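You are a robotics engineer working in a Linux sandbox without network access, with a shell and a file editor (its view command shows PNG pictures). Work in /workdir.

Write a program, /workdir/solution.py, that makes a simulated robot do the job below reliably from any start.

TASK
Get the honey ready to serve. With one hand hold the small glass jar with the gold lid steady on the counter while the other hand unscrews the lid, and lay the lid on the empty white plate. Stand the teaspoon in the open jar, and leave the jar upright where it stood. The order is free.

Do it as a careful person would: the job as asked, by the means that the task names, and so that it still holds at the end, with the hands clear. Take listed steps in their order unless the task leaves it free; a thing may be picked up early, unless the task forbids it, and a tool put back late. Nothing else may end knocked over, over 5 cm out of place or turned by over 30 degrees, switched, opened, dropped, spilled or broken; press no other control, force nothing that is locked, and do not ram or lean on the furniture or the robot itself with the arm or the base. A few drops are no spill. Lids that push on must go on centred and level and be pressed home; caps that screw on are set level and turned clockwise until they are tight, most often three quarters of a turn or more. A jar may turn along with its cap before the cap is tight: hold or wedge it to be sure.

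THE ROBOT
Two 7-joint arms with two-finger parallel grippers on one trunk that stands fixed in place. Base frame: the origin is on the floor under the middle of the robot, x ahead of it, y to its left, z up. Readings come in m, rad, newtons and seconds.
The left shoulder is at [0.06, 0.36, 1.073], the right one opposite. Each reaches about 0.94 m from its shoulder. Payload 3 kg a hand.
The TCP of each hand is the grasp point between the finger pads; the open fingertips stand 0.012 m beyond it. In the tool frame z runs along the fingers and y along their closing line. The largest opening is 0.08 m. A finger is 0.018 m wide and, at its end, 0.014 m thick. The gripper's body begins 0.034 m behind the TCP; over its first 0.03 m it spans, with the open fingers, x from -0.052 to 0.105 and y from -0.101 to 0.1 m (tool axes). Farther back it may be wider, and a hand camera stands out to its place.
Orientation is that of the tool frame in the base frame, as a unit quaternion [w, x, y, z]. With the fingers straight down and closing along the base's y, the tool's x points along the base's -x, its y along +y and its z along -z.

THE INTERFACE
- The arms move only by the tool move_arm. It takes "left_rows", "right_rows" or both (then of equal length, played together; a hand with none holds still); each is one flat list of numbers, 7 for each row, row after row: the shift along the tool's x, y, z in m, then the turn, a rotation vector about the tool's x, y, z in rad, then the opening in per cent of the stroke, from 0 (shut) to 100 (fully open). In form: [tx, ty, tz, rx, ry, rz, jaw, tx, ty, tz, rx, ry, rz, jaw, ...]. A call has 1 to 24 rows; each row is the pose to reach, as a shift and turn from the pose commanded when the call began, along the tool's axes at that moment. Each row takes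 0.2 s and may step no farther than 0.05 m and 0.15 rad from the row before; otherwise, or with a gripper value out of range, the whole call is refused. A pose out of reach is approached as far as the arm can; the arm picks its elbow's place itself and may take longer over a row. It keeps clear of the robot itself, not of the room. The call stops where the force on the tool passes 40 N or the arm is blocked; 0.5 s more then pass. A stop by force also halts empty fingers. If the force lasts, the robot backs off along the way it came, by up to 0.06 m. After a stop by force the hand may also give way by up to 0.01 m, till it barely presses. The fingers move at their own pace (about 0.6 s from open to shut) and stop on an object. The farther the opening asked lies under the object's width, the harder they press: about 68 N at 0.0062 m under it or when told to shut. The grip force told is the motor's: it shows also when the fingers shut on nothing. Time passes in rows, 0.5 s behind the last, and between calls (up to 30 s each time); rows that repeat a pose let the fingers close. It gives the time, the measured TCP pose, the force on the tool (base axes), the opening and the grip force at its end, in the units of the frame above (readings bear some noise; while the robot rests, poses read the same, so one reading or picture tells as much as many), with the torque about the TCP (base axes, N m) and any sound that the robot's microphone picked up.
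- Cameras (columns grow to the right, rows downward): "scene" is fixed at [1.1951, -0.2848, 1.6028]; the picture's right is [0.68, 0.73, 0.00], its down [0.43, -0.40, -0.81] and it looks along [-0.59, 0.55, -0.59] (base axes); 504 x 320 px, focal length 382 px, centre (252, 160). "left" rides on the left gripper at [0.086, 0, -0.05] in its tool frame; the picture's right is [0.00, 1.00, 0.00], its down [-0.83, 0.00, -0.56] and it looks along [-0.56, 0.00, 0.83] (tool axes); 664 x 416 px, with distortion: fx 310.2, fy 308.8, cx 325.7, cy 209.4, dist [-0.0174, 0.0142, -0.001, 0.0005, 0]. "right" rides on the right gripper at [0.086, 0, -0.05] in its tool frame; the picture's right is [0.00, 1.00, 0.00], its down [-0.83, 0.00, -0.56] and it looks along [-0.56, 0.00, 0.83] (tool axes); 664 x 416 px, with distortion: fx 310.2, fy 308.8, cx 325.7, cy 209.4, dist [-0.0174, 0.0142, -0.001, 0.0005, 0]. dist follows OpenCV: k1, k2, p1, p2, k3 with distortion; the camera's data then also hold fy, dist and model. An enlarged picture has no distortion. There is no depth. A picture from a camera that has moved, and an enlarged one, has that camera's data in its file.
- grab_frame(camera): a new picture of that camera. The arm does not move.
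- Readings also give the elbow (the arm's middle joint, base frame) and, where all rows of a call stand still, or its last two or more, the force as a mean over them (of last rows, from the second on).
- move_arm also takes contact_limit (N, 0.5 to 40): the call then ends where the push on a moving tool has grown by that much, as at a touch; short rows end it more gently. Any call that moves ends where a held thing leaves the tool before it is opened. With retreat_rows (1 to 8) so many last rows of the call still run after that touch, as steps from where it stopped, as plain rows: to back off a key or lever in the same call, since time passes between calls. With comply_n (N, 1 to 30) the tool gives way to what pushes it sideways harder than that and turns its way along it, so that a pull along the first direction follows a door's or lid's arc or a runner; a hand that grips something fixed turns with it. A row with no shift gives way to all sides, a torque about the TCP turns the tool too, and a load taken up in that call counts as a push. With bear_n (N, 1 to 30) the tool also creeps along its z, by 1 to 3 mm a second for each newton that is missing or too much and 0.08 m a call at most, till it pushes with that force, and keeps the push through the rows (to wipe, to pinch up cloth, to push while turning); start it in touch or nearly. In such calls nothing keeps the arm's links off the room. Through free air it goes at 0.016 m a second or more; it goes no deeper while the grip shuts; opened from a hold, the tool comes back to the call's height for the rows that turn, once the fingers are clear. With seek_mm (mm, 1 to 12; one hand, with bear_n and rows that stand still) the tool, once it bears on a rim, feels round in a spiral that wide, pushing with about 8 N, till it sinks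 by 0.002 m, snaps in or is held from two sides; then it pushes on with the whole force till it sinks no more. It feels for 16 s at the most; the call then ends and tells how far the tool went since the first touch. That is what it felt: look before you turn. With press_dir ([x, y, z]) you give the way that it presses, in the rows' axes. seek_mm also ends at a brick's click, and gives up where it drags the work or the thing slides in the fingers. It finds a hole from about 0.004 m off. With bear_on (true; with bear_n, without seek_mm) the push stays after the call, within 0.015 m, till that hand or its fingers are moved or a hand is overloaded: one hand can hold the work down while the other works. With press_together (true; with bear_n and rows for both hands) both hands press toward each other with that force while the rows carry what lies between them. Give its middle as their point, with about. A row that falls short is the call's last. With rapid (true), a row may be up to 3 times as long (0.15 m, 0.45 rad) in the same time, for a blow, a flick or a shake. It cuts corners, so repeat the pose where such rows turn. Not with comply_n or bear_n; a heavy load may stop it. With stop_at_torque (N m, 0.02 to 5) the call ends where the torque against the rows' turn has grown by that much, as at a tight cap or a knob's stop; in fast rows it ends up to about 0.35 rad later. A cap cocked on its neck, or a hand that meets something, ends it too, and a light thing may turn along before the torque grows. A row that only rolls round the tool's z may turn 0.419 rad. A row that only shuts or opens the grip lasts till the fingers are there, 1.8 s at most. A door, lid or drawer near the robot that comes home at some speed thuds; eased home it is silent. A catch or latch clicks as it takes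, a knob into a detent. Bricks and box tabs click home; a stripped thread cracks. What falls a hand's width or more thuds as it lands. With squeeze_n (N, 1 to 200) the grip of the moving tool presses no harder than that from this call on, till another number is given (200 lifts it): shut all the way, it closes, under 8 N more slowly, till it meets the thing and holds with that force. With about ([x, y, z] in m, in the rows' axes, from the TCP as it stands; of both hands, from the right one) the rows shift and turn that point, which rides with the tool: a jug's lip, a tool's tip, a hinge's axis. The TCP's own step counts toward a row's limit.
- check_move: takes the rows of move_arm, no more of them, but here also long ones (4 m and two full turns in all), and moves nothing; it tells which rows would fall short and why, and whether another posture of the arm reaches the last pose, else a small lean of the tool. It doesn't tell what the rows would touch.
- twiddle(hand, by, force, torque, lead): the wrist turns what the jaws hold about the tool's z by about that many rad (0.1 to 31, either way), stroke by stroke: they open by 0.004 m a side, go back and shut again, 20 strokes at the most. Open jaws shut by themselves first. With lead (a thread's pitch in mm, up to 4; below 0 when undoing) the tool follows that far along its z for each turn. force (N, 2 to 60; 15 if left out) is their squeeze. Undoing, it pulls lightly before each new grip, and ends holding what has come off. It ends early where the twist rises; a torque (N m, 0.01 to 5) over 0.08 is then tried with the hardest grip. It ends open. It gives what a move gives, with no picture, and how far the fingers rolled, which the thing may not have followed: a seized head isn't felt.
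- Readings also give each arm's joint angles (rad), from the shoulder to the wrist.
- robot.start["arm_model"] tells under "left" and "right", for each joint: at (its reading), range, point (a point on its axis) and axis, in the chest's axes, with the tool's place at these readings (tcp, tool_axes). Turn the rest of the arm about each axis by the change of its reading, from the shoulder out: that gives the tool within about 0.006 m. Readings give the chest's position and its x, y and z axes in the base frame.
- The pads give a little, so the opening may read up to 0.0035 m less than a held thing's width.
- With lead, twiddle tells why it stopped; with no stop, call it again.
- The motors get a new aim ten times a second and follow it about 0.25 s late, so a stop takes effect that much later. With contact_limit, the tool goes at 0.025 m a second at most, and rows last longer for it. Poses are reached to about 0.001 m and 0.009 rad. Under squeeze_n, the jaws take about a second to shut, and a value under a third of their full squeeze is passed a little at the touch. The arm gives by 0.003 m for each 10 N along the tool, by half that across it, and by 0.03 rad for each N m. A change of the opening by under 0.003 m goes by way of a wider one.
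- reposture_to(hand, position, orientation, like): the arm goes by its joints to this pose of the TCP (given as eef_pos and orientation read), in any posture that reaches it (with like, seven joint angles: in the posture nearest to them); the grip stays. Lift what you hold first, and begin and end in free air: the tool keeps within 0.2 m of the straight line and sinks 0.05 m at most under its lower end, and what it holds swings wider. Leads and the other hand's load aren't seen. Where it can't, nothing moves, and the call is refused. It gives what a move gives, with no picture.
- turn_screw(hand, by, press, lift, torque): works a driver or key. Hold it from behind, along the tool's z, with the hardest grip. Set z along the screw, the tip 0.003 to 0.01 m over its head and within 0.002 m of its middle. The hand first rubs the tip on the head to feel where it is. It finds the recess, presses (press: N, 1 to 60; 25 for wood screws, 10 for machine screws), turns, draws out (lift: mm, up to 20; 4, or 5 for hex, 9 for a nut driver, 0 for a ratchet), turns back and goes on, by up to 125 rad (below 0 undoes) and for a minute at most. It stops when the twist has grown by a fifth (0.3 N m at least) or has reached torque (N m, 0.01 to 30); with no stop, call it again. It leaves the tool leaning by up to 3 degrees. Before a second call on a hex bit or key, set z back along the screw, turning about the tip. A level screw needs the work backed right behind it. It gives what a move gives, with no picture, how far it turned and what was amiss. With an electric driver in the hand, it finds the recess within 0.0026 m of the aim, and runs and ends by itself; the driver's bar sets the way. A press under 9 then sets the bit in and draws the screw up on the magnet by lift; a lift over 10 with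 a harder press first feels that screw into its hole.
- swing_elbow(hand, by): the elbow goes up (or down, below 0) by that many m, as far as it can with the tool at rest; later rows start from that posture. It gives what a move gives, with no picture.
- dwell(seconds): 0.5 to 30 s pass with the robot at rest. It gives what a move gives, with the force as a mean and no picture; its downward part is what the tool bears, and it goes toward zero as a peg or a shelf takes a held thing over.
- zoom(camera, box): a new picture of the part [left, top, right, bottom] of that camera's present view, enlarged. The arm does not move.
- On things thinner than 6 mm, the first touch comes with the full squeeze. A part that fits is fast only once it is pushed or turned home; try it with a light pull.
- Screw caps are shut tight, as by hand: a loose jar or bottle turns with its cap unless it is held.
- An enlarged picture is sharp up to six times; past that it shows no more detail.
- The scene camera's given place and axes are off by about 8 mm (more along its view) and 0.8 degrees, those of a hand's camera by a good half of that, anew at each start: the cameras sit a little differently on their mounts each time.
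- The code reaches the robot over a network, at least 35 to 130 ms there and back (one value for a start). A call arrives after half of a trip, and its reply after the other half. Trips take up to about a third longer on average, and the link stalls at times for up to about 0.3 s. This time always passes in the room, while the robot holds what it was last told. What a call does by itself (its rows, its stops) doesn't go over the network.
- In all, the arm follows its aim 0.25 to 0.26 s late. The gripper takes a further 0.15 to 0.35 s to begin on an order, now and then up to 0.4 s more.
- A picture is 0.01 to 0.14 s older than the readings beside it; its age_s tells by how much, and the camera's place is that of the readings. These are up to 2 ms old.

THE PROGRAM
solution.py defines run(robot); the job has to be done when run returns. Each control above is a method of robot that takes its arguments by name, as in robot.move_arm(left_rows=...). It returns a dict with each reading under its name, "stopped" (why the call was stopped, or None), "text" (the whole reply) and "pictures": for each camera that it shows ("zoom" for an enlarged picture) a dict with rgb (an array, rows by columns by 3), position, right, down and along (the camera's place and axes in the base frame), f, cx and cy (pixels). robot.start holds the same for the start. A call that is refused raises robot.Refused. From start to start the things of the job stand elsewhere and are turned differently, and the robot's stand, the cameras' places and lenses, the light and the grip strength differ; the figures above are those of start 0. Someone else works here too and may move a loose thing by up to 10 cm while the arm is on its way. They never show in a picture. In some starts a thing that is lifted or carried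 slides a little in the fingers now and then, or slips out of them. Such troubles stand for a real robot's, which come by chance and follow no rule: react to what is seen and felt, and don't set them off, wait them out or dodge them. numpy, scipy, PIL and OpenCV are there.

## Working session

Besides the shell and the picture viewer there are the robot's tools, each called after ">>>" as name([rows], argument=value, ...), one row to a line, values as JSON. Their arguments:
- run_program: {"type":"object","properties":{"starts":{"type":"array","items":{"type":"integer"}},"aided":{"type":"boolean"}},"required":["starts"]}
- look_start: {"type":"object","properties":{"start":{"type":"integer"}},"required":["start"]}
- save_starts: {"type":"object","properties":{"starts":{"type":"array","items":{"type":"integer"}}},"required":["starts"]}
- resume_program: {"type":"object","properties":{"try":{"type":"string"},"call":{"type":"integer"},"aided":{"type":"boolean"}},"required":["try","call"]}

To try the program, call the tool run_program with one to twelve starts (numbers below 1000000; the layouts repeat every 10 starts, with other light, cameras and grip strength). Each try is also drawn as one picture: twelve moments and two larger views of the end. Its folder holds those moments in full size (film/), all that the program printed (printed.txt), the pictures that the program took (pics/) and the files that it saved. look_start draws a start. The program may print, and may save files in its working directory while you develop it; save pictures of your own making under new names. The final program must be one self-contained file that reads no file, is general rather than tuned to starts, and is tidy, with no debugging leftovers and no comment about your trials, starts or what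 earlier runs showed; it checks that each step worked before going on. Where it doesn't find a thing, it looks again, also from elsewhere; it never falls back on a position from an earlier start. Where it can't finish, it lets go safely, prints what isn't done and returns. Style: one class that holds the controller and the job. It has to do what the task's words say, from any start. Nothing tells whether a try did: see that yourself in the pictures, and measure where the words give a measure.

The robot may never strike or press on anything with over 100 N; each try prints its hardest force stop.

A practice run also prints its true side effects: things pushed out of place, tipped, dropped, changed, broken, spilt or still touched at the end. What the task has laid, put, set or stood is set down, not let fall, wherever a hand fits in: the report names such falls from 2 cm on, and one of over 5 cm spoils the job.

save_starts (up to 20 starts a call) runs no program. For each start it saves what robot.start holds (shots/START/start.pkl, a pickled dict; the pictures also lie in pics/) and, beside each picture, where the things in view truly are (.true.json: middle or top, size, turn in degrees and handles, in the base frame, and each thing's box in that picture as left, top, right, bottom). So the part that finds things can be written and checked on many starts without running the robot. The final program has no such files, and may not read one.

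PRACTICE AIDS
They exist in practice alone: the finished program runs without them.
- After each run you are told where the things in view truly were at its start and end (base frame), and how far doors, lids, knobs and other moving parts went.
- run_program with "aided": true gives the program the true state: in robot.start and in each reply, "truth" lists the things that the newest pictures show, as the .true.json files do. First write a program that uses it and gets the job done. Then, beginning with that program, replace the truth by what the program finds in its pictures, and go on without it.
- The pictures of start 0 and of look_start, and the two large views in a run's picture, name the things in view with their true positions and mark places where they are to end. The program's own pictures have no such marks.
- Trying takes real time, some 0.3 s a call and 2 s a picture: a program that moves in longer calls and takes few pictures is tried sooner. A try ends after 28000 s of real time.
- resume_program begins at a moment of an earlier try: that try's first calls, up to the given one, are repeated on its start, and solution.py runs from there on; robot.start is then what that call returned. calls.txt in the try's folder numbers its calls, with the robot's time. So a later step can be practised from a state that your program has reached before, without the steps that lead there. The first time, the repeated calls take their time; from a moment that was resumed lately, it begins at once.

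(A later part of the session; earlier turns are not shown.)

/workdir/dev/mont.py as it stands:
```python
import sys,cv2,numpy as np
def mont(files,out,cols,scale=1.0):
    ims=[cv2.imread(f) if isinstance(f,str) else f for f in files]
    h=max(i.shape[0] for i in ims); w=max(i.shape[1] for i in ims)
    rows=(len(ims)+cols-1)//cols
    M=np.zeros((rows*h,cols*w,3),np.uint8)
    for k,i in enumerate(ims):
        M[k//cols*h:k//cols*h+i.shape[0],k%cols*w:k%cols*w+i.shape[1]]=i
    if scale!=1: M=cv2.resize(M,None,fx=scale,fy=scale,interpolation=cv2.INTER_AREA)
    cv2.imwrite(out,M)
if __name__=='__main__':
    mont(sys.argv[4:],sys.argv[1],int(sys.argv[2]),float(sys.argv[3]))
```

View /tmp/r.png

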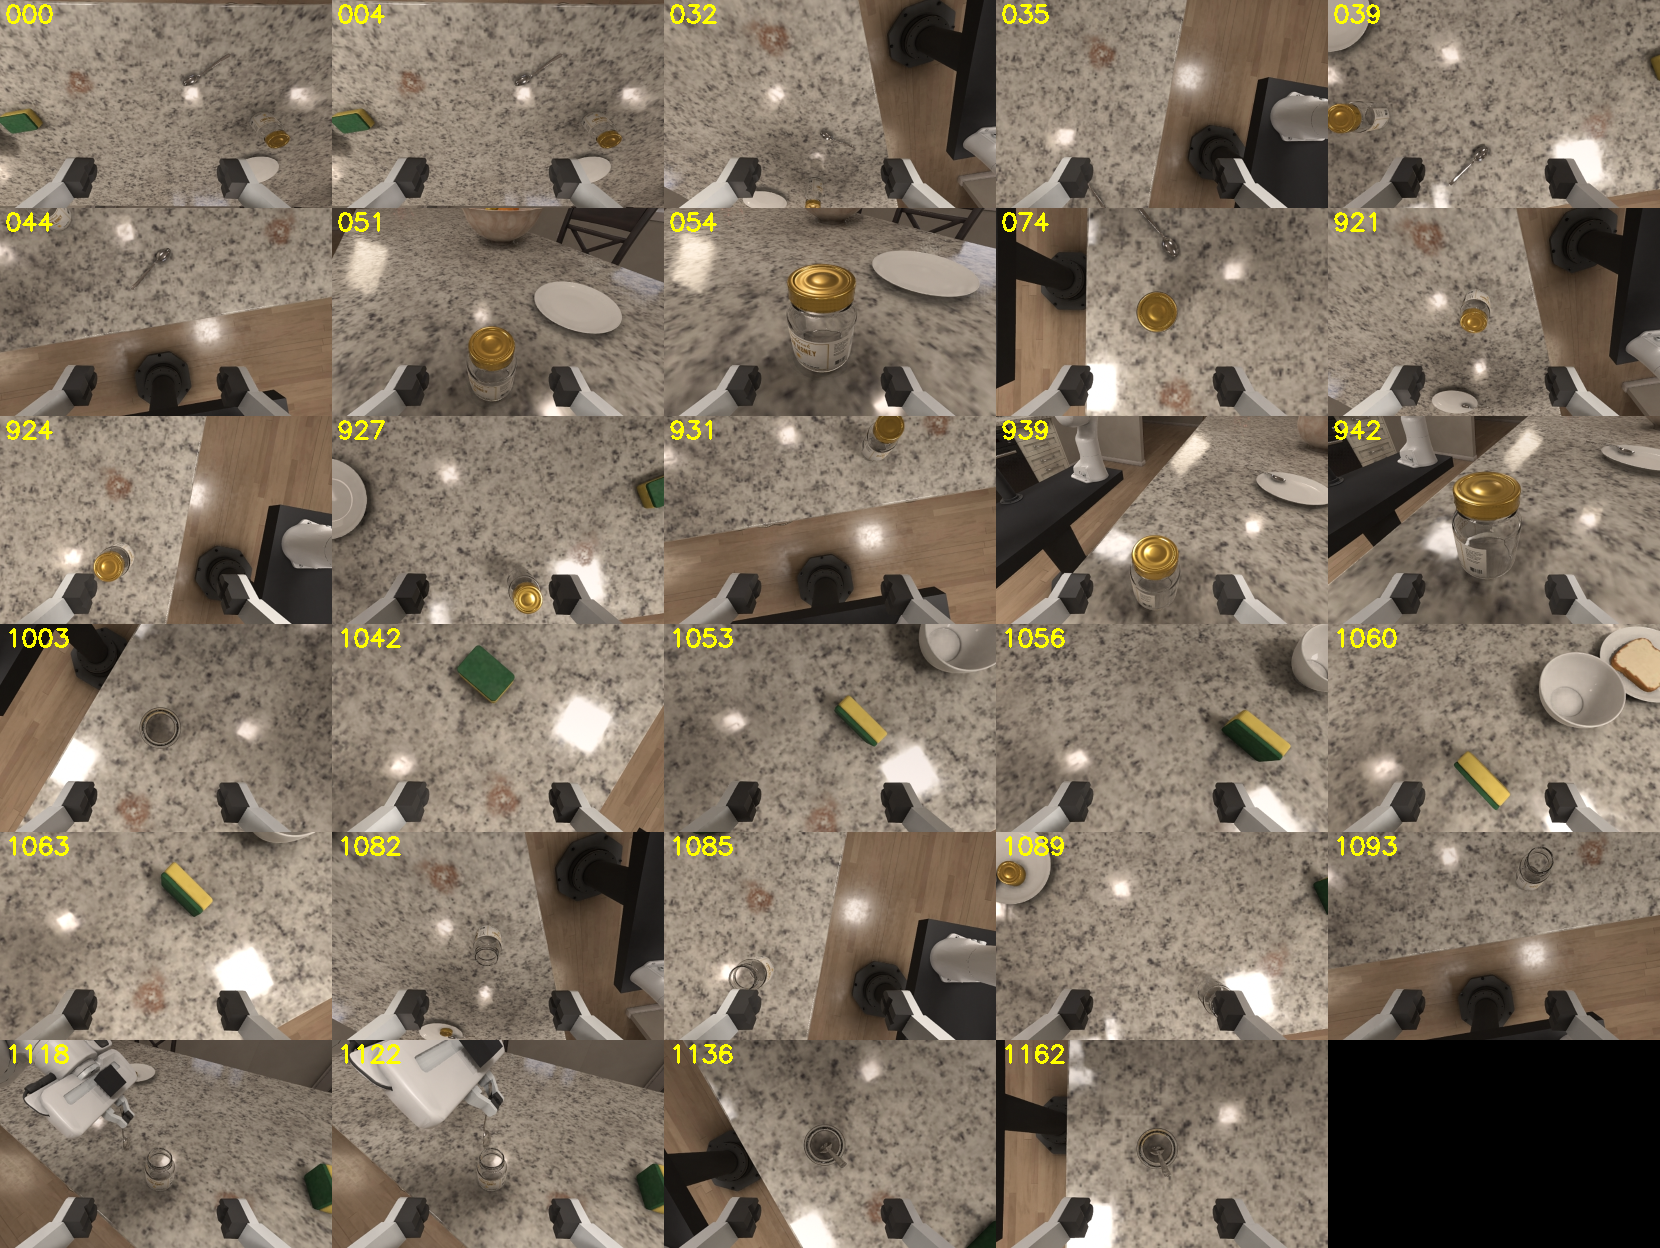

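```bash
cd /workdir; cat src/30_camera.py src/35_find.py
```

```text
    # ------------------------------------------------------------- cameras

    def read_picture(self, camera, picture):
        """A view: the picture, its camera's data and the balls of the robot that may hide things."""
        fingers = [self.pose(hand)[0] + self.pose(hand)[1] @ (0, side * (self.width(hand) / 2 + out), back)
                   for hand in HANDS for side in (-1, 1)
                   for out, back in ((0.006, 0.004), (0.008, -0.01), (0.014, -0.024), (0.018, -0.038))]
        centres, radii = zip(*(self.whole_arm(hand) for hand in HANDS), (fingers, np.full(len(fingers), 0.0135)))
        view = SimpleNamespace(
            camera=camera, rgb=np.ascontiguousarray(picture["rgb"]), position=np.array(picture["position"]),
            axes=np.column_stack([picture["right"], picture["down"], picture["along"]]),
            focal=np.array([picture["f"], picture.get("fy") or picture["f"]]),
            centre=np.array([picture["cx"], picture["cy"]]) - 0.5,
            lens=np.array(picture["dist"] if picture.get("dist") is not None else np.zeros(5), float))
        view.size = np.array(view.rgb.shape[1::-1])
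        view.reach = self.sight_range(view, np.vstack(centres), np.concatenate(radii))
        return view

    def sight_range(self, view, centres, radii):
        """How far each pixel sees before one of these balls is in the way."""
        coarse = view.size // 4
        pixels = (np.dstack(np.meshgrid(*map(np.arange, coarse))).reshape(-1, 2) + 0.5) * view.size / coarse
        eye, rays = self.rays(view, pixels)
        apart = np.linalg.norm(centres - eye, axis=1) > radii + 0.025
        away, radii = centres[apart] - eye, radii[apart]
        ranges = np.linalg.norm(away, axis=1)
        reach = np.where(rays @ away.T > np.sqrt(ranges ** 2 - radii ** 2), ranges, 9.0).min(axis=1)
        reach = cv2.erode(reach.reshape(coarse[::-1]).astype(np.float32), np.ones((3, 3)))
        return cv2.resize(reach, view.size.tolist(), interpolation=cv2.INTER_NEAREST)

    def look(self, camera):
        self.call("dwell", seconds=0.5)
        return self.read_picture(camera, self.call("grab_frame", camera=camera)["pictures"][camera])

    def look_closer(self, view, point, size):
        """An enlarged picture, about that many m high, round a point in a view just taken."""
        half = size / 2 * view.focal[0] / np.linalg.norm(point - view.position) * view.size / view.size[1]
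        half = np.minimum(half, view.size / 2)
        middle = np.clip(self.project(view, point), half, view.size - half)
        reply = self.call("zoom", camera=view.camera, box=[*(middle - half).tolist(), *(middle + half).tolist()])
        return self.read_picture(view.camera, reply["pictures"]["zoom"])

    def look_from_afar(self, place, size=0.34):
        return self.look_closer(self.look("scene"), self.spot(place), size)

    def eye(self, view):
        """Place and axes of a view's camera, corrected for how it sits on its mount."""
        mount = self.mounts[view.camera]
        return view.position + view.axes @ mount[:3], view.axes @ Rotation.from_rotvec(mount[3:]).as_matrix()

    def project(self, view, points):
        """Pixels of points in the base frame; those behind the camera land outside the picture."""
        eye, axes = self.eye(view)
        local = (np.asarray(points) - eye) @ axes
        x, y = np.moveaxis(np.clip(local[..., :2] / np.maximum(local[..., 2:], 1e-6), -1.6, 1.6), -1, 0)
        k1, k2, p1, p2, k3 = view.lens
        square = x * x + y * y
        radial = 1 + square * (k1 + square * (k2 + square * k3))
        bent = np.stack([x * radial + 2 * p1 * x * y + p2 * (square + 2 * x * x),
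                         y * radial + 2 * p2 * x * y + p1 * (square + 2 * y * y)], axis=-1)
        return np.where(square[..., None] < 2.4, bent * view.focal + view.centre, -1e4)

    def rays(self, view, pixels):
        """The camera's place and unit vectors from it through the pixels."""
        eye, axes = self.eye(view)
        flat = (np.asarray(pixels, float) - view.centre) / view.focal
        flat = cv2.undistortPoints(flat.reshape(-1, 1, 2), np.eye(3), view.lens)[:, 0]
        rays = np.column_stack([flat, np.ones(len(flat))]) @ axes.T
        return eye, rays / np.linalg.norm(rays, axis=1, keepdims=True)

    def on_level(self, view, pixels, height=0.0):
        """Where the pixels' rays meet the level that high over the counter."""
        eye, rays = self.rays(view, pixels)
        return eye + rays * ((self.counter + height - eye[2]) / np.minimum(rays[:, 2], -1e-3))[:, None]

    def grid(self, corner, size, cell, height=0.0):
        """Points of a level grid; rows run along y and columns along x."""
        x, y = np.meshgrid(*(start + np.arange(round(extent / cell)) * cell for start, extent in zip(corner, size)))
        return np.dstack([x, y, np.full_like(x, self.counter + height)])

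    def sample(self, view, image, points):
        """An image of this view at a grid of points, and which of them are in sight."""
        pixels = self.project(view, points).astype(np.float32)
        ranges = np.linalg.norm(points - view.position, axis=-1)
        return (cv2.remap(image, pixels, None, cv2.INTER_LINEAR, borderMode=cv2.BORDER_REPLICATE),
                cv2.remap(view.reach, pixels, None, cv2.INTER_NEAREST) > ranges)

    def coarseness(self, view, points):
        """About how much of the counter one pixel covers at these points, in m."""
        away = points - self.eye(view)[0]
        depth = np.maximum(away @ view.axes[:, 2], 1e-3)
        return depth / view.focal[0] * np.sqrt(depth / np.abs(away[..., 2]))

    def landmarks(self, view):
        """Pixels and descriptors of the specks on the counter, described as seen from above."""
        cell = 0.0015
        points = self.grid(AREA_CORNER, AREA_SIZE, cell)
        gray, seen = self.sample(view, cv2.cvtColor(view.rgb, cv2.COLOR_RGB2GRAY), points)
        seen = cv2.erode((seen & (self.coarseness(view, points) < 0.004)).astype(np.uint8), np.ones((9, 9)))
        sift = cv2.SIFT_create(2500, contrastThreshold=0.02)
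        specks = {speck.pt: cv2.KeyPoint(*speck.pt, speck.size, 0) for speck in sift.detect(gray, seen)}
        specks, descriptors = sift.compute(gray, list(specks.values()))
        if len(specks) < 2:
            return np.zeros((0, 2)), np.zeros((0, 128), np.float32)
        places = AREA_CORNER + (np.array([speck.pt for speck in specks]) - 0.25) * cell
        return self.project(view, np.column_stack([places, np.full(len(places), self.counter)])), descriptors

    def pair_up(self, views):
        """For each two views, the pixels in both of specks that they share."""
        pairs = []
        marks = [(view, *self.landmarks(view)) for view in views]
        for (first, pixels, looks), (second, others, other_looks) in itertools.combinations(marks, 2):
            if min(len(pixels), len(others)) < 12:
                continue
            found = np.array([(best.queryIdx, best.trainIdx) for best, rival
                              in cv2.BFMatcher().knnMatch(looks, other_looks, k=2)
                              if best.distance < 0.75 * rival.distance]).reshape(-1, 2)
            if len(found) >= 12:
                here, there = pixels[found[:, 0]], others[found[:, 1]]
                _, agree = cv2.estimateAffine2D(self.on_level(first, here)[:, :2] * 1000,
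                                                self.on_level(second, there)[:, :2] * 1000, ransacReprojThreshold=3)
                agree = np.flatnonzero(agree)
                if len(agree) >= 12:
                    agree = self.rng.permutation(agree)[:80]
                    pairs.append((first, here[agree], second, there[agree]))
        return pairs

    def calibrate(self, views):
        """Fit the counter's height and the cameras' mounts so that the views agree on the counter."""
        pairs = self.pair_up(views)
        if not pairs:
            raise Setback("the views have nothing in common")

        def misfit(values):
            self.counter = values[0]
            self.mounts = dict(zip(CAMERAS, values[1:].reshape(-1, 6)))
            errors = [values[1:] / np.tile([0.005] * 3 + [0.01] * 3, len(CAMERAS))]
            for first, here, second, there in pairs:
                one, two = self.on_level(first, here), self.on_level(second, there)
                blur = np.hypot(self.coarseness(first, one), self.coarseness(second, two))
                errors.append(((one - two)[:, :2] / blur[:, None]).ravel())
            return np.concatenate(errors)

        start = np.concatenate([[self.counter]] + [self.mounts[camera] for camera in CAMERAS])
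        return misfit(least_squares(misfit, start, loss="soft_l1", x_scale=0.01).x)

    # ------------------------------------------------------ finding things

    @staticmethod
    def offsets(cell, reach):
        """The x and y of a square stencil's cells from its middle."""
        steps = np.arange(-round(reach / cell), round(reach / cell) + 1) * cell
        return np.meshgrid(steps, steps)

    @staticmethod
    def blur(image, sigma):
        return cv2.GaussianBlur(image, (0, 0), sigma)

    @staticmethod
    def mean_under(image, seen, stencil, share=0.6):
        """Mean of what is seen under the stencil at each cell; NaN where less than that share is seen."""
        stencil, seen = (stencil / stencil.sum()).astype(np.float32), seen.astype(np.float32)
        cover = cv2.filter2D(seen, -1, stencil, borderType=cv2.BORDER_CONSTANT)
        total = cv2.filter2D(image * seen, -1, stencil, borderType=cv2.BORDER_CONSTANT)
        return total / np.where(cover > share, cover, np.nan)

    @staticmethod
    def peak(scores, points):
        """The highest score and its x and y."""
        scores = np.nan_to_num(scores, nan=-1.0)
        best = np.unravel_index(np.argmax(scores), scores.shape)
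        return float(scores[best]), points[best][:2]

    @staticmethod
    def brightness(view):
        return np.log(cv2.cvtColor(view.rgb, cv2.COLOR_RGB2GRAY).astype(np.float32) + 10)

    @staticmethod
    def yellowness(view):
        red, green, blue = cv2.split(np.log(view.rgb.astype(np.float32) + 8))
        tint = green - blue - 0.5 * abs(red - green)
        return np.clip((tint - np.percentile(tint, 30)) / 0.5, 0, 1)

    def window(self, near, reach, cell, height=0.0):
        """A grid round a place, or over the whole area."""
        if near is None:
            return self.grid(AREA_CORNER, AREA_SIZE, cell, height)
        return self.grid(near[:2] - reach, (2 * reach, 2 * reach), cell, height)

    def blend(self, views, points, measure):
        """Mean of measure(view) over the views, the sharper ones counting more, and where any sees well."""
        total, weights, well_seen = 0.0, 1e-9, False
        for view in views:
            values, seen = measure(view)
            coarseness = self.coarseness(view, points)
            weight = seen * (0.001 / coarseness) ** 3
            total, weights = total + values * weight, weights + weight
            well_seen = well_seen | (seen & (coarseness < 0.003))
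        return (total / weights).astype(np.float32), well_seen

    def map_counter(self, views):
        """Note where the counter is bare: only there do views from different places show the same specks."""
        points = self.window(None, 0, 0.002)
        total, squares, weights, weight_squares = np.zeros((4, *points.shape[:2]), np.float32)
        for view in views:
            bright, seen = self.sample(view, self.brightness(view), points)
            seen &= self.blur((bright > np.log(252)).astype(np.float32), 3) < 0.1
            specks = self.blur(bright, 1.5) - self.blur(bright, 4)
            weight = (seen * np.clip(2 - self.coarseness(view, points) / 0.003, 0, 1)).astype(np.float32)
            specks *= weight / np.sqrt(self.blur(specks ** 2, 5) + 0.015 ** 2)
            total, squares = total + specks, squares + specks ** 2
            weights, weight_squares = weights + weight, weight_squares + weight ** 2
        agreement = self.blur(total ** 2 - squares, 7) / (self.blur(weights ** 2 - weight_squares, 7) + 0.1)
        bare = cv2.resize(agreement, self.bare.shape[::-1], interpolation=cv2.INTER_AREA) > 0.35
        bare = cv2.morphologyEx(bare.astype(np.uint8), cv2.MORPH_OPEN, np.ones((5, 5)))
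        self.bare = cv2.morphologyEx(bare, cv2.MORPH_CLOSE, np.ones((5, 5))) > 0
        self.front = np.percentile(self.window(None, 0, MAP_CELL)[self.bare, 0], 1)

    def find_lid(self, views, top, near=None):
        """Middle of the gold lid whose top is that high over the counter, or None."""
        cell = 0.002
        points = self.window(near, 0.2, cell, top - LID_HEIGHT / 2)
        gold, seen = self.blend(views, points, lambda view: self.sample(view, self.yellowness(view), points))
        radius = np.hypot(*self.offsets(cell, 0.06))
        score, middle = self.peak(self.mean_under(gold, seen, radius < LID_RADIUS, 0.45) - 1.5
                                  * self.mean_under(gold, seen, abs(radius - 0.053) < 0.007, 0.3), points)
        self.debug = [score]
        if score < 0.35:
            return None
        cell = 0.0004
        points = self.window(middle, 0.08, cell, top)
        x, y = self.offsets(cell, 0.066)

        def fit(view):
            away = self.eye(view)[0] - self.spot(middle, top)
            outline = np.minimum.reduce([
                np.hypot(x - away[0] * part, y - away[1] * part) - (LID_RADIUS - 0.0008) * (1 - part)
                for part in np.linspace(0, LID_HEIGHT / (away[2] + LID_HEIGHT), 8)])
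            gold, seen = self.sample(view, self.yellowness(view), points)
            edge = (self.mean_under(gold, seen, abs(outline + 0.002) < 0.002, 0.5)
                    - self.mean_under(gold, seen, abs(outline - 0.002) < 0.002, 0.5))
            self.debug.append(self.peak(edge, points)[0])
            return self.peak(edge, points)

        fits = map(fit, sorted(views, key=lambda view: self.coarseness(view, self.spot(middle, top))))
        return next((exact for score, exact in fits if score > 0.3 and np.linalg.norm(exact - middle) < 0.015), None)

    def find_plate(self, views, near=None):
        """Middle of the plain disc with a crisp rim of the plate's size, or None."""
        cell = 0.002
        points = self.window(near, 0.26, cell, PLATE_HEIGHT)

        def speckle(view):
            bright, seen = self.sample(view, self.blur(self.brightness(view), 0.6), points)
            return np.minimum(abs(self.blur(bright, 1.0) - self.blur(bright, 2.5)) / 0.02, 1), seen

        specks, seen = self.blend(views, points, speckle)
        radius = np.hypot(*self.offsets(cell, 0.14))
        plain = (self.mean_under(specks, seen, abs(radius - 0.125) < 0.015, 0.3)
                 - self.mean_under(specks, seen, radius < 0.08, 0.3))
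        score, middle = self.peak(np.where(plain > 0.2, self.rings(views, points, cell, PLATE_RADIUS), 0), points)
        self.debug = score
        return middle if score > 0.55 else None

    def edge_marks(self, view, points, sigma, faint):
        """The lie of edges on a grid, as cosine and sine of twice their normal's angle; faint ones count less."""
        bright, seen = self.sample(view, self.brightness(view), points)
        dy, dx = np.gradient(self.blur(bright, sigma))
        energy = dx * dx + dy * dy + faint ** 2
        return np.array([(dx * dx - dy * dy) / energy, 2 * dx * dy / energy]), seen

    def lengthwise(self, straight, slanted, azimuth):
        """How much such edges run along an azimuth."""
        cos, sin, _ = self.heading(2 * azimuth).astype(np.float32)
        return -cos * straight - sin * slanted

    def rings(self, views, points, cell, radius):
        """For each point of a grid, how much the edges at that distance run round it; half a ring in sight will do."""
        (straight, slanted), seen = self.blend(views, points, lambda view: self.edge_marks(view, points, 0.7, 0.04))
        x, y = self.offsets(cell, radius + 0.005)
        ring, angle = abs(np.hypot(x, y) - radius) < 0.0022, 2 * np.arctan2(y, x)
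        cover, *edges = (cv2.filter2D(np.float32(marks * seen), -1, np.float32(ring * way / ring.sum()),
                                      borderType=cv2.BORDER_CONSTANT)
                         for marks, way in ((1, 1), (straight, np.cos(angle)), (slanted, np.sin(angle))))
        return sum(edges) / np.maximum(cover, 0.5)

    def find_mouth(self, views, near=None):
        """Middle of the open jar, by the rings of its mouth, neck, shoulder and foot, or None."""
        cell = 0.0007 if near is not None else 0.001
        scores = sum(share * self.rings(views, self.window(near, 0.17, cell, height), cell, radius)
                     for height, radius, share in JAR_RINGS)
        points = self.window(near, 0.17, cell)
        score, middle = self.peak(scores, points)
        rival = scores[np.linalg.norm(points[..., :2] - middle, axis=2) > 0.08].max()
        self.debug = score, rival
        expected = near is not None and np.linalg.norm(middle - near[:2]) < 0.004
        return middle if score > max(0.15, 1.6 * rival) or expected and score > 0.2 else None

    def spoon_marks(self, view, points):
        """Darkness, glints and the lie of edges on a grid, each against its surroundings."""
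        rows, columns = points.shape[:2]
        fine = cv2.resize(points, (2 * columns, 2 * rows), interpolation=cv2.INTER_LINEAR)
        bright, seen = self.sample(view, self.brightness(view), fine)
        dull = cv2.morphologyEx(bright, cv2.MORPH_OPEN, cv2.getStructuringElement(cv2.MORPH_ELLIPSE, (9, 9)))
        dy, dx = np.gradient(self.blur(bright, 0.9))
        energy = self.blur(dx * dx + dy * dy, 2) + 0.015 ** 2
        marks = np.dstack([-dull, np.minimum(bright - dull, 0.5), (dx * dx - dy * dy) / energy, 2 * dx * dy / energy])
        marks = cv2.resize(marks, (columns, rows), interpolation=cv2.INTER_AREA)
        seen = cv2.erode(seen[::2, ::2].astype(np.float32), np.ones((3, 3)))
        marks -= self.blur(marks * seen[..., None], 15) / (self.blur(seen, 15)[..., None] + 1e-6)
        marks[..., 0] = np.clip(marks[..., 0], -0.15, 0.5)
        return np.moveaxis(marks, 2, 0), seen > 0

    def past_jar(self, view):
        """The view without what the jar hides."""
        balls = np.array([self.spot(self.at["jar"], height) for height in (0.02, 0.05, 0.08)])
        reach = np.minimum(view.reach, self.sight_range(view, balls, np.full(3, JAR_RADIUS + 0.005)))
        return SimpleNamespace(**{**vars(view), "reach": reach})

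    def find_spoon(self, views, near=None):
        """The x and y of the lying spoon's middle and the azimuth from its handle to its bowl, or None."""
        cell = 0.002
        points = self.window(near, 0.2, cell, SPOON_HEIGHT / 2)
        points = points[:, (points[0, :, 0] > self.front + 0.01) & (points[0, :, 0] < FARTHEST)]
        (dark, glints, straight, slanted), seen = self.blend(
            views, points, lambda view: self.spoon_marks(self.past_jar(view), points))
        seen &= self.room_at(points) > 0
        x, y = self.offsets(cell, 0.09)
        beliefs = [(place, -0.4) for place in self.false_spoons]
        if "spoon" in self.things:
            beliefs.append((self.at["spoon"], 0.5))

        def fit(azimuth):
            cos, sin, _ = self.heading(azimuth)
            along, across = x * cos + y * sin, abs(y * cos - x * sin)
            oval = np.hypot((along - 0.0485) / 0.0215, across / 0.0145)
            shaft = (along > -SPOON_LENGTH / 2) & (along < 0.024)
            bowl, handle = (self.mean_under(marks, seen, inside, 0.8) - self.mean_under(marks, seen, beside, 0.5)
                            for marks, inside, beside in (
                                (4 * dark + 12 * glints, oval < 1, abs(oval - 1.6) < 0.3),
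                                (3 * dark + 8 * glints + 3 * self.lengthwise(straight, slanted, azimuth),
                                 shaft * np.clip(3 - across / cell, 0, 1), shaft & (abs(across - 0.0125) < 0.0035))))
            scores = np.minimum(bowl, handle) + 0.3 * np.maximum(bowl, handle)
            self.maps[azimuth] = scores.copy(), points
            for place, bonus in beliefs:
                if self.heading(place[2]) @ self.heading(azimuth) > 0.97:
                    scores += bonus * (np.linalg.norm(points[..., :2] - place[:2], axis=2) < 0.02)
            return (*self.peak(scores, points), azimuth)

        self.maps = {}
        rough = max(map(fit, range(0, 360, 6)), key=lambda result: result[0])[2]
        score, middle, azimuth = max(map(fit, rough + np.arange(-4, 5)), key=lambda result: result[0])
        self.debug = score
        return np.append(middle, azimuth) if score > (1.5 if near is None else 2.0) else None

    def spoon_in_jar(self, view):
        """Whether a view from above shows crisp detail inside the jar and a handle that hides part of its rim."""
        radii = np.arange(0.004, 0.031, 0.0003)
        ways = np.array([self.heading(azimuth) for azimuth in range(-4, 364)])
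        points = self.spot(self.at["jar"], JAR_HEIGHT) + ways[:, None] * radii[:, None]
        bright = self.brightness(view)
        detail, _ = self.sample(view, abs(self.blur(bright, 1.2) - self.blur(bright, 2.5)), points[:, radii < 0.019])
        rim, _ = self.sample(view, self.blur(bright, 0.7), points[:, radii > 0.022])
        rings = np.convolve(abs(np.diff(rim, axis=1)).mean(axis=1), np.ones(9), "valid")
        self.debug = np.percentile(detail, 95), np.median(detail), rings.min() / np.median(rings)
        return bool(np.percentile(detail, 95) > 0.03 and rings.min() < 0.45 * np.median(rings))

    def find_held_tip(self, empty, view, pose):
        """The held spoon's tip in the tool frame, or None, by the detail that it adds to a still camera's view."""
        change = self.brightness(view) - self.brightness(empty)
        change = abs(self.blur(change, 0.8) - self.blur(change, 2.5))
        noise = np.percentile(change, 30) * 2
        fingers = pose[0] - np.outer((0, 0.02, 0.04, 0.07), pose[1][:, 2])
        past_fingers = self.sight_range(view, fingers, np.array([0.015, 0.02, 0.035, 0.05])) > 5
        change = np.clip((self.blur(change, 1.2) - noise) / (0.02 + noise), 0, 1) * past_fingers
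        eye = pose[1].T @ (self.eye(view)[0] - pose[0])
        length = np.linalg.norm(self.spoon_in_hand - SPOON_PIVOT)
        back, across = np.meshgrid(np.arange(0, 0.077, 0.002), np.arange(-17, 18) * 0.002, indexing="ij")
        handle, fits = (back > BOWL_LENGTH) & (abs(across) < 0.011), []
        for angle in np.arctan2(*self.spoon_in_hand[::2]) + np.radians(np.arange(-70, 45)):
            way = np.array([np.sin(angle), 0, np.cos(angle)])
            aside = np.cross(way, eye - length * way)
            aside /= np.linalg.norm(aside)
            local = SPOON_PIVOT + (length - back)[..., None] * way + across[..., None] * aside
            strip, _ = self.sample(view, change, pose[0] + local @ pose[1].T)
            bowl, halo, beside = (np.hypot((back - BOWL_LENGTH / 2) / (BOWL_LENGTH / 2 + out),
                                           across / (np.hypot(BOWL_WIDTH / 2 * aside[1], 0.005) + out)) < 1
                                  for out in (0.002, 0.007, 0.015))
            stands_out = strip[bowl].mean() - strip[beside & ~halo & ~handle].mean()
            goes_on = (strip * handle).max(axis=1)[handle.any(axis=1)].mean()
            fits.append((stands_out * goes_on, SPOON_PIVOT + length * way))
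        score, tip = max(fits, key=lambda fit: fit[0])
        self.debug = score
        self.maps = change
        return tip if score > 0.3 else None

    def find(self, name, views, near=None):
        if name == "jar":
            return self.find_mouth(views, near) if self.jar_open else self.find_lid(views, LID_TOP, near)
        if name == "lid":
            return self.find_lid(views, LID_HEIGHT + PLATE_WELL / 2, near)
        return self.find_plate(views, near) if name == "plate" else self.find_spoon(views, near)
```

```bash
cd /workdir; python - <<'EOF'
import glob,json,os,cv2,numpy as np
d='runs/072_start302/pics/'
names='884_zoom 892_left 895_left 898_left 902_left 905_left 908_left 912_left 916_left 934_zoom 991_left 1006_left 1012_left 1023_zoom 1026_left 1068_left 1071_left 1074_left 1096_zoom 1102_left'.split()
ims=[]
for n in names:
    im=cv2.resize(cv2.imread(d+n+'.png'),(415,260),interpolation=cv2.INTER_AREA); cv2.putText(im,n,(5,22),0,0.8,(0,255,255),2); ims.append(im)
cv2.imwrite('/tmp/r.png',np.vstack([np.hstack(ims[i:i+4]) for i in range(0,len(ims),4)]))
EOF
cat runs/072_start302/pics/1042_right.json; cat dev/off.py
```

```text
{"position": [0.8138, -0.5308, 1.2445], "right": [-0.8649, -0.502, -0.0001], "down": [-0.5021, 0.8649, 0.0036], "along": [-0.0016, 0.0032, -1.0], "f": 310.2, "cx": 325.7, "cy": 209.4, "fy": 308.8, "dist": [-0.0174, 0.0142, -0.001, 0.0005, 0], "model": "radial", "age_s": 0.101}import sys,pickle,json,time,types; sys.path.insert(0,'/workdir/dev')
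from main import *
from mont import mont
np.set_printoptions(precision=4,suppress=True,linewidth=200)
def truth(k):
    T={}
    for c in ('scene','left','right'):
        for o in json.load(open(f'/workdir/shots/{k%10}/pics/000_{c}.true.json'))['things']:
            if 'centre' in o: T[o['name']]=o
    return T
def load(k,run='011'):
    shots,start=pickle.load(open(f'/workdir/runs/{run}_start{k}/survey.pkl','rb'))
    j=HoneyJob(types.SimpleNamespace(start=start)); V=[]
    for c,p,st in shots:
        j.state.update(st); V.append(j.read_picture(c,p))
    return j,V
def cal(k,run='011'):
    import os
    j,V=load(k,run); f=f'/workdir/dev/cal_{run}_{k}.pkl'
    if os.path.exists(f): j.counter,j.mounts=pickle.load(open(f,'rb'))
    else:
        j.calibrate(V[:3]); j.calibrate(V); pickle.dump((j.counter,j.mounts),open(f,'wb'))
    return j,V

def runviews(folder):
    views,counter,mounts,start,bare,front=pickle.load(open(f'/workdir/runs/{folder}/views.pkl','rb'))
    j=HoneyJob(types.SimpleNamespace(start=start)); j.counter,j.mounts,j.bare,j.front=counter,mounts,bare,front
    return j,views

def snap(folder,n):
    j,views=runviews(folder)
    S=pickle.load(open(f'/workdir/runs/{folder}/snaps.pkl','rb'))
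    j.__dict__.update(pickle.loads(S[n])); return j,views

def snap2(folder,n):
    k=int(folder.split('start')[1])%10
    start=pickle.load(open(f'/workdir/shots/{k}/start.pkl','rb'))
    j=HoneyJob(types.SimpleNamespace(start=start))
    S=pickle.load(open(f'/workdir/runs/{folder}/snaps.pkl','rb'))
    j.__dict__.update(pickle.loads(S[n])); return j
def explain(j,hand,path,seeds=40,**setting):
    chain=j.chains[hand]
    spread=j.rng.uniform(-1,1,(seeds,7))*[0.9,0.4,1.1,0.5,2.6,0.9,2.6]
    q=np.clip(np.array([0.3,0.2,0,1.8,0,1.2,-0.7])+spread,chain['low'],chain['high'])
    alive=np.ones(seeds,bool)
    for k,(p,t) in enumerate(path):
        a,arr=j.inverse(hand,np.tile(p,(seeds,1)),np.tile(t,(seeds,1,1)),q,12 if k else 36)
        ag,hg=j.clearance(hand,a,**setting); lim=np.minimum(a-chain['low'],chain['high']-a).min(axis=1)
        step=np.abs(a-q).max(axis=1) if k else np.zeros(seeds)
        ok=dict(arr=arr,arm=ag>0.015,hand=hg>0.003,lim=lim>0.08,elbow=a[:,3]>0.55,step=step<1)
        print(k,p.round(3),'alive',alive.sum(),{n:int((alive&~v).sum()) for n,v in ok.items()},'best arm %.3f hand %.3f'%(ag[alive&arr].max(initial=-9),hg[alive&arr].max(initial=-9)))
        for v in ok.values(): alive&=v
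        q=a
    print('end alive',alive.sum()); return q[alive]
```

View /tmp/r.png

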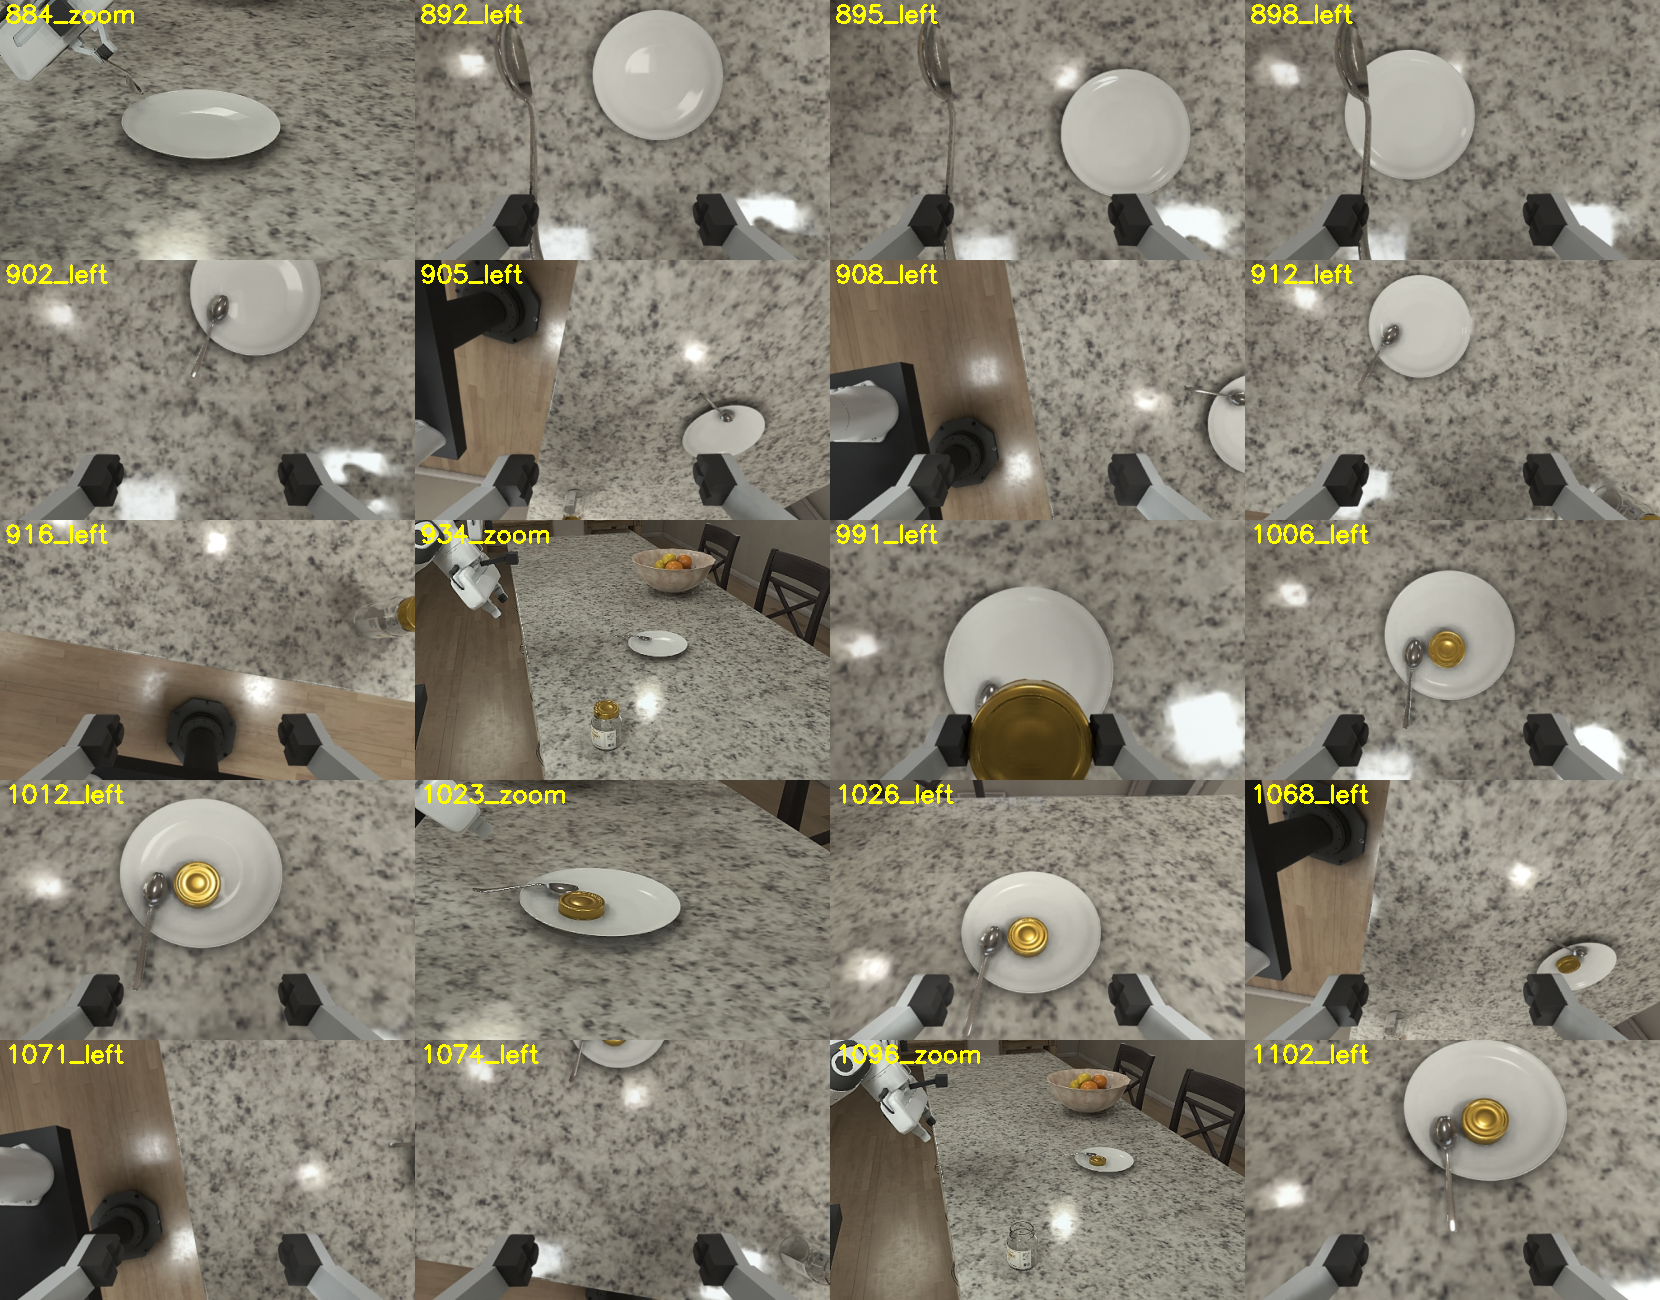

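```bash
cd /workdir; python - <<'EOF'
import glob,json,os,cv2,numpy as np
d='runs/072_start302/pics/'
P=sorted(glob.glob(d+'*_left.png'),key=lambda p:int(os.path.basename(p).split('_')[0]))
P=[p for p in P if 75<int(os.path.basename(p).split('_')[0])<860]
ims=[]
for p in P:
    im=cv2.resize(cv2.imread(p),(277,173),interpolation=cv2.INTER_AREA); cv2.putText(im,os.path.basename(p)[:-9],(5,22),0,0.8,(0,255,255),2); ims.append(im)
while len(ims)%6: ims.append(ims[0]*0)
cv2.imwrite('/tmp/r.png',np.vstack([np.hstack(ims[i:i+6]) for i in range(0,len(ims),6)]))
EOF
sed -n 72,135p runs/072_start302/calls.txt | awk '{printf "%s:%s:%s ", $1,$2,$4}'; echo; grep -h "squeeze_n': 60" runs/071_start{412,132,442,452}/log.txt | grep "w 0.00" | cut -c1-200
```

```text
72:136.8:move_arm 73:139.3:move_arm 74:141.9:reposture_to 75:144.2:reposture_to 76:146.3:reposture_to 77:148.1:move_arm 78:150.2:move_arm 79:152.4:reposture_to 80:154.6:reposture_to 81:155.6:dwell 82:155.7:grab_frame 83:164.1:reposture_to 84:165.1:dwell 85:165.2:grab_frame 86:167.8:move_arm 87:171.4:move_arm 88:175.1:move_arm 89:179.0:move_arm 90:180.3:move_arm 91:181.8:move_arm 92:184.0:move_arm 93:185.8:move_arm 94:187.7:move_arm 95:189.6:move_arm 96:190.7:reposture_to 97:191.8:dwell 98:191.8:grab_frame 99:199.7:reposture_to 100:200.7:dwell 101:200.7:grab_frame 102:203.4:move_arm 103:206.9:move_arm 104:210.8:move_arm 105:214.7:move_arm 106:216.0:move_arm 107:217.4:move_arm 108:219.5:move_arm 109:221.4:reposture_to 110:223.1:reposture_to 111:227.9:move_arm 112:233.2:move_arm 113:235.5:move_arm 114:237.3:move_arm 115:239.0:move_arm 116:241.0:move_arm 117:243.1:move_arm 118:245.2:reposture_to 119:246.2:dwell 120:246.2:grab_frame 121:250.8:reposture_to 122:253.7:reposture_to 123:254.8:dwell 124:254.8:grab_frame 125:257.6:move_arm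 126:261.1:move_arm 127:264.9:move_arm 128:267.9:move_arm 129:269.2:move_arm 130:270.6:move_arm 131:273.6:move_arm 132:275.1:move_arm 133:277.0:move_arm 134:278.4:move_arm 135:280.5:move_arm 
[71 143s] move_arm left {'squeeze_n': 60} p [ 0.6531 -0.0391  0.9402] F [-0.4, 0.1, 0.0] T [0.02, 0.03, -0.04] w 0.0069 clr [ 0.074 -0.009] 
[72 144s] move_arm left {'squeeze_n': 60} p [ 0.6531 -0.0391  0.9402] F [-0.2, -1.2, 0.6] T [0.0, -0.03, 0.04] w 0.0068 clr [ 0.074 -0.009] 
[350 600s] move_arm left {'squeeze_n': 60} p [0.6689 0.0686 0.9399] F [0.1, -0.2, 0.4] T [-0.02, -0.02, -0.06] w 0.0078 clr [ 0.092 -0.01 ] 
[351 601s] move_arm left {'squeeze_n': 60} p [0.6689 0.0686 0.9399] F [1.4, 0.1, 0.0] T [0.0, 0.0, -0.02] w 0.0078 clr [ 0.092 -0.01 ] 
[71 135s] move_arm left {'squeeze_n': 60} p [ 0.6554 -0.0399  0.9401] F [1.2, -0.6, -0.2] T [-0.02, 0.0, 0.01] w 0.007 clr [ 0.074 -0.009] 
[72 136s] move_arm left {'squeeze_n': 60} p [ 0.6554 -0.0399  0.9401] F [-0.6, -0.2, 0.9] T [0.04, 0.01, 0.0] w 0.0069 clr [ 0.074 -0.009] 
[318 518s] move_arm left {'squeeze_n': 60} p [0.6693 0.0665 0.9401] F [0.0, -0.7, 0.2] T [0.0, 0.03, 0.01] w 0.008 clr [ 0.092 -0.009] 
[319 520s] move_arm left {'squeeze_n': 60} p [0.6693 0.0665 0.9401] F [0.3, 0.7, 0.1] T [0.0, 0.03, 0.01] w 0.0075 clr [ 0.092 -0.009] 
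[71 142s] move_arm left {'squeeze_n': 60} p [ 0.6516 -0.0406  0.9403] F [0.4, 0.0, -0.1] T [0.02, -0.01, 0.01] w 0.0071 clr [ 0.049 -0.008] 
[72 144s] move_arm left {'squeeze_n': 60} p [ 0.6516 -0.0406  0.9403] F [1.1, 0.3, -0.5] T [0.02, 0.01, 0.01] w 0.0064 clr [ 0.049 -0.008] 
[332 558s] move_arm left {'squeeze_n': 60} p [0.6239 0.0817 0.9401] F [-0.6, -0.9, -1.6] T [-0.03, -0.02, 0.03] w 0.0079 clr [ 0.091 -0.009] 
[333 559s] move_arm left {'squeeze_n': 60} p [0.6239 0.0817 0.9401] F [0.6, 0.3, 0.0] T [-0.01, 0.02, -0.01] w 0.0078 clr [ 0.091 -0.009] 
[71 134s] move_arm left {'squeeze_n': 60} p [ 0.653  -0.038   0.9402] F [-0.4, -0.1, -0.6] T [0.02, -0.01, 0.02] w 0.0072 clr [ 0.074 -0.009] 
[72 135s] move_arm left {'squeeze_n': 60} p [ 0.653  -0.038   0.9402] F [-0.1, -0.1, 0.1] T [-0.01, 0.03, 0.0] w 0.0071 clr [ 0.074 -0.009] 
[358 582s] move_arm left {'squeeze_n': 60} p [0.6294 0.1091 0.9399] F [-0.4, -1.0, 0.3] T [-0.03, 0.01, -0.05] w 0.0076 clr [ 0.092 -0.009] 
[359 584s] move_arm left {'squeeze_n': 60} p [0.6294 0.109  0.9399] F [-0.6, -0.2, 0.1] T [0.01, -0.03, 0.0] w 0.0075 clr [ 0.092 -0.009] 
```

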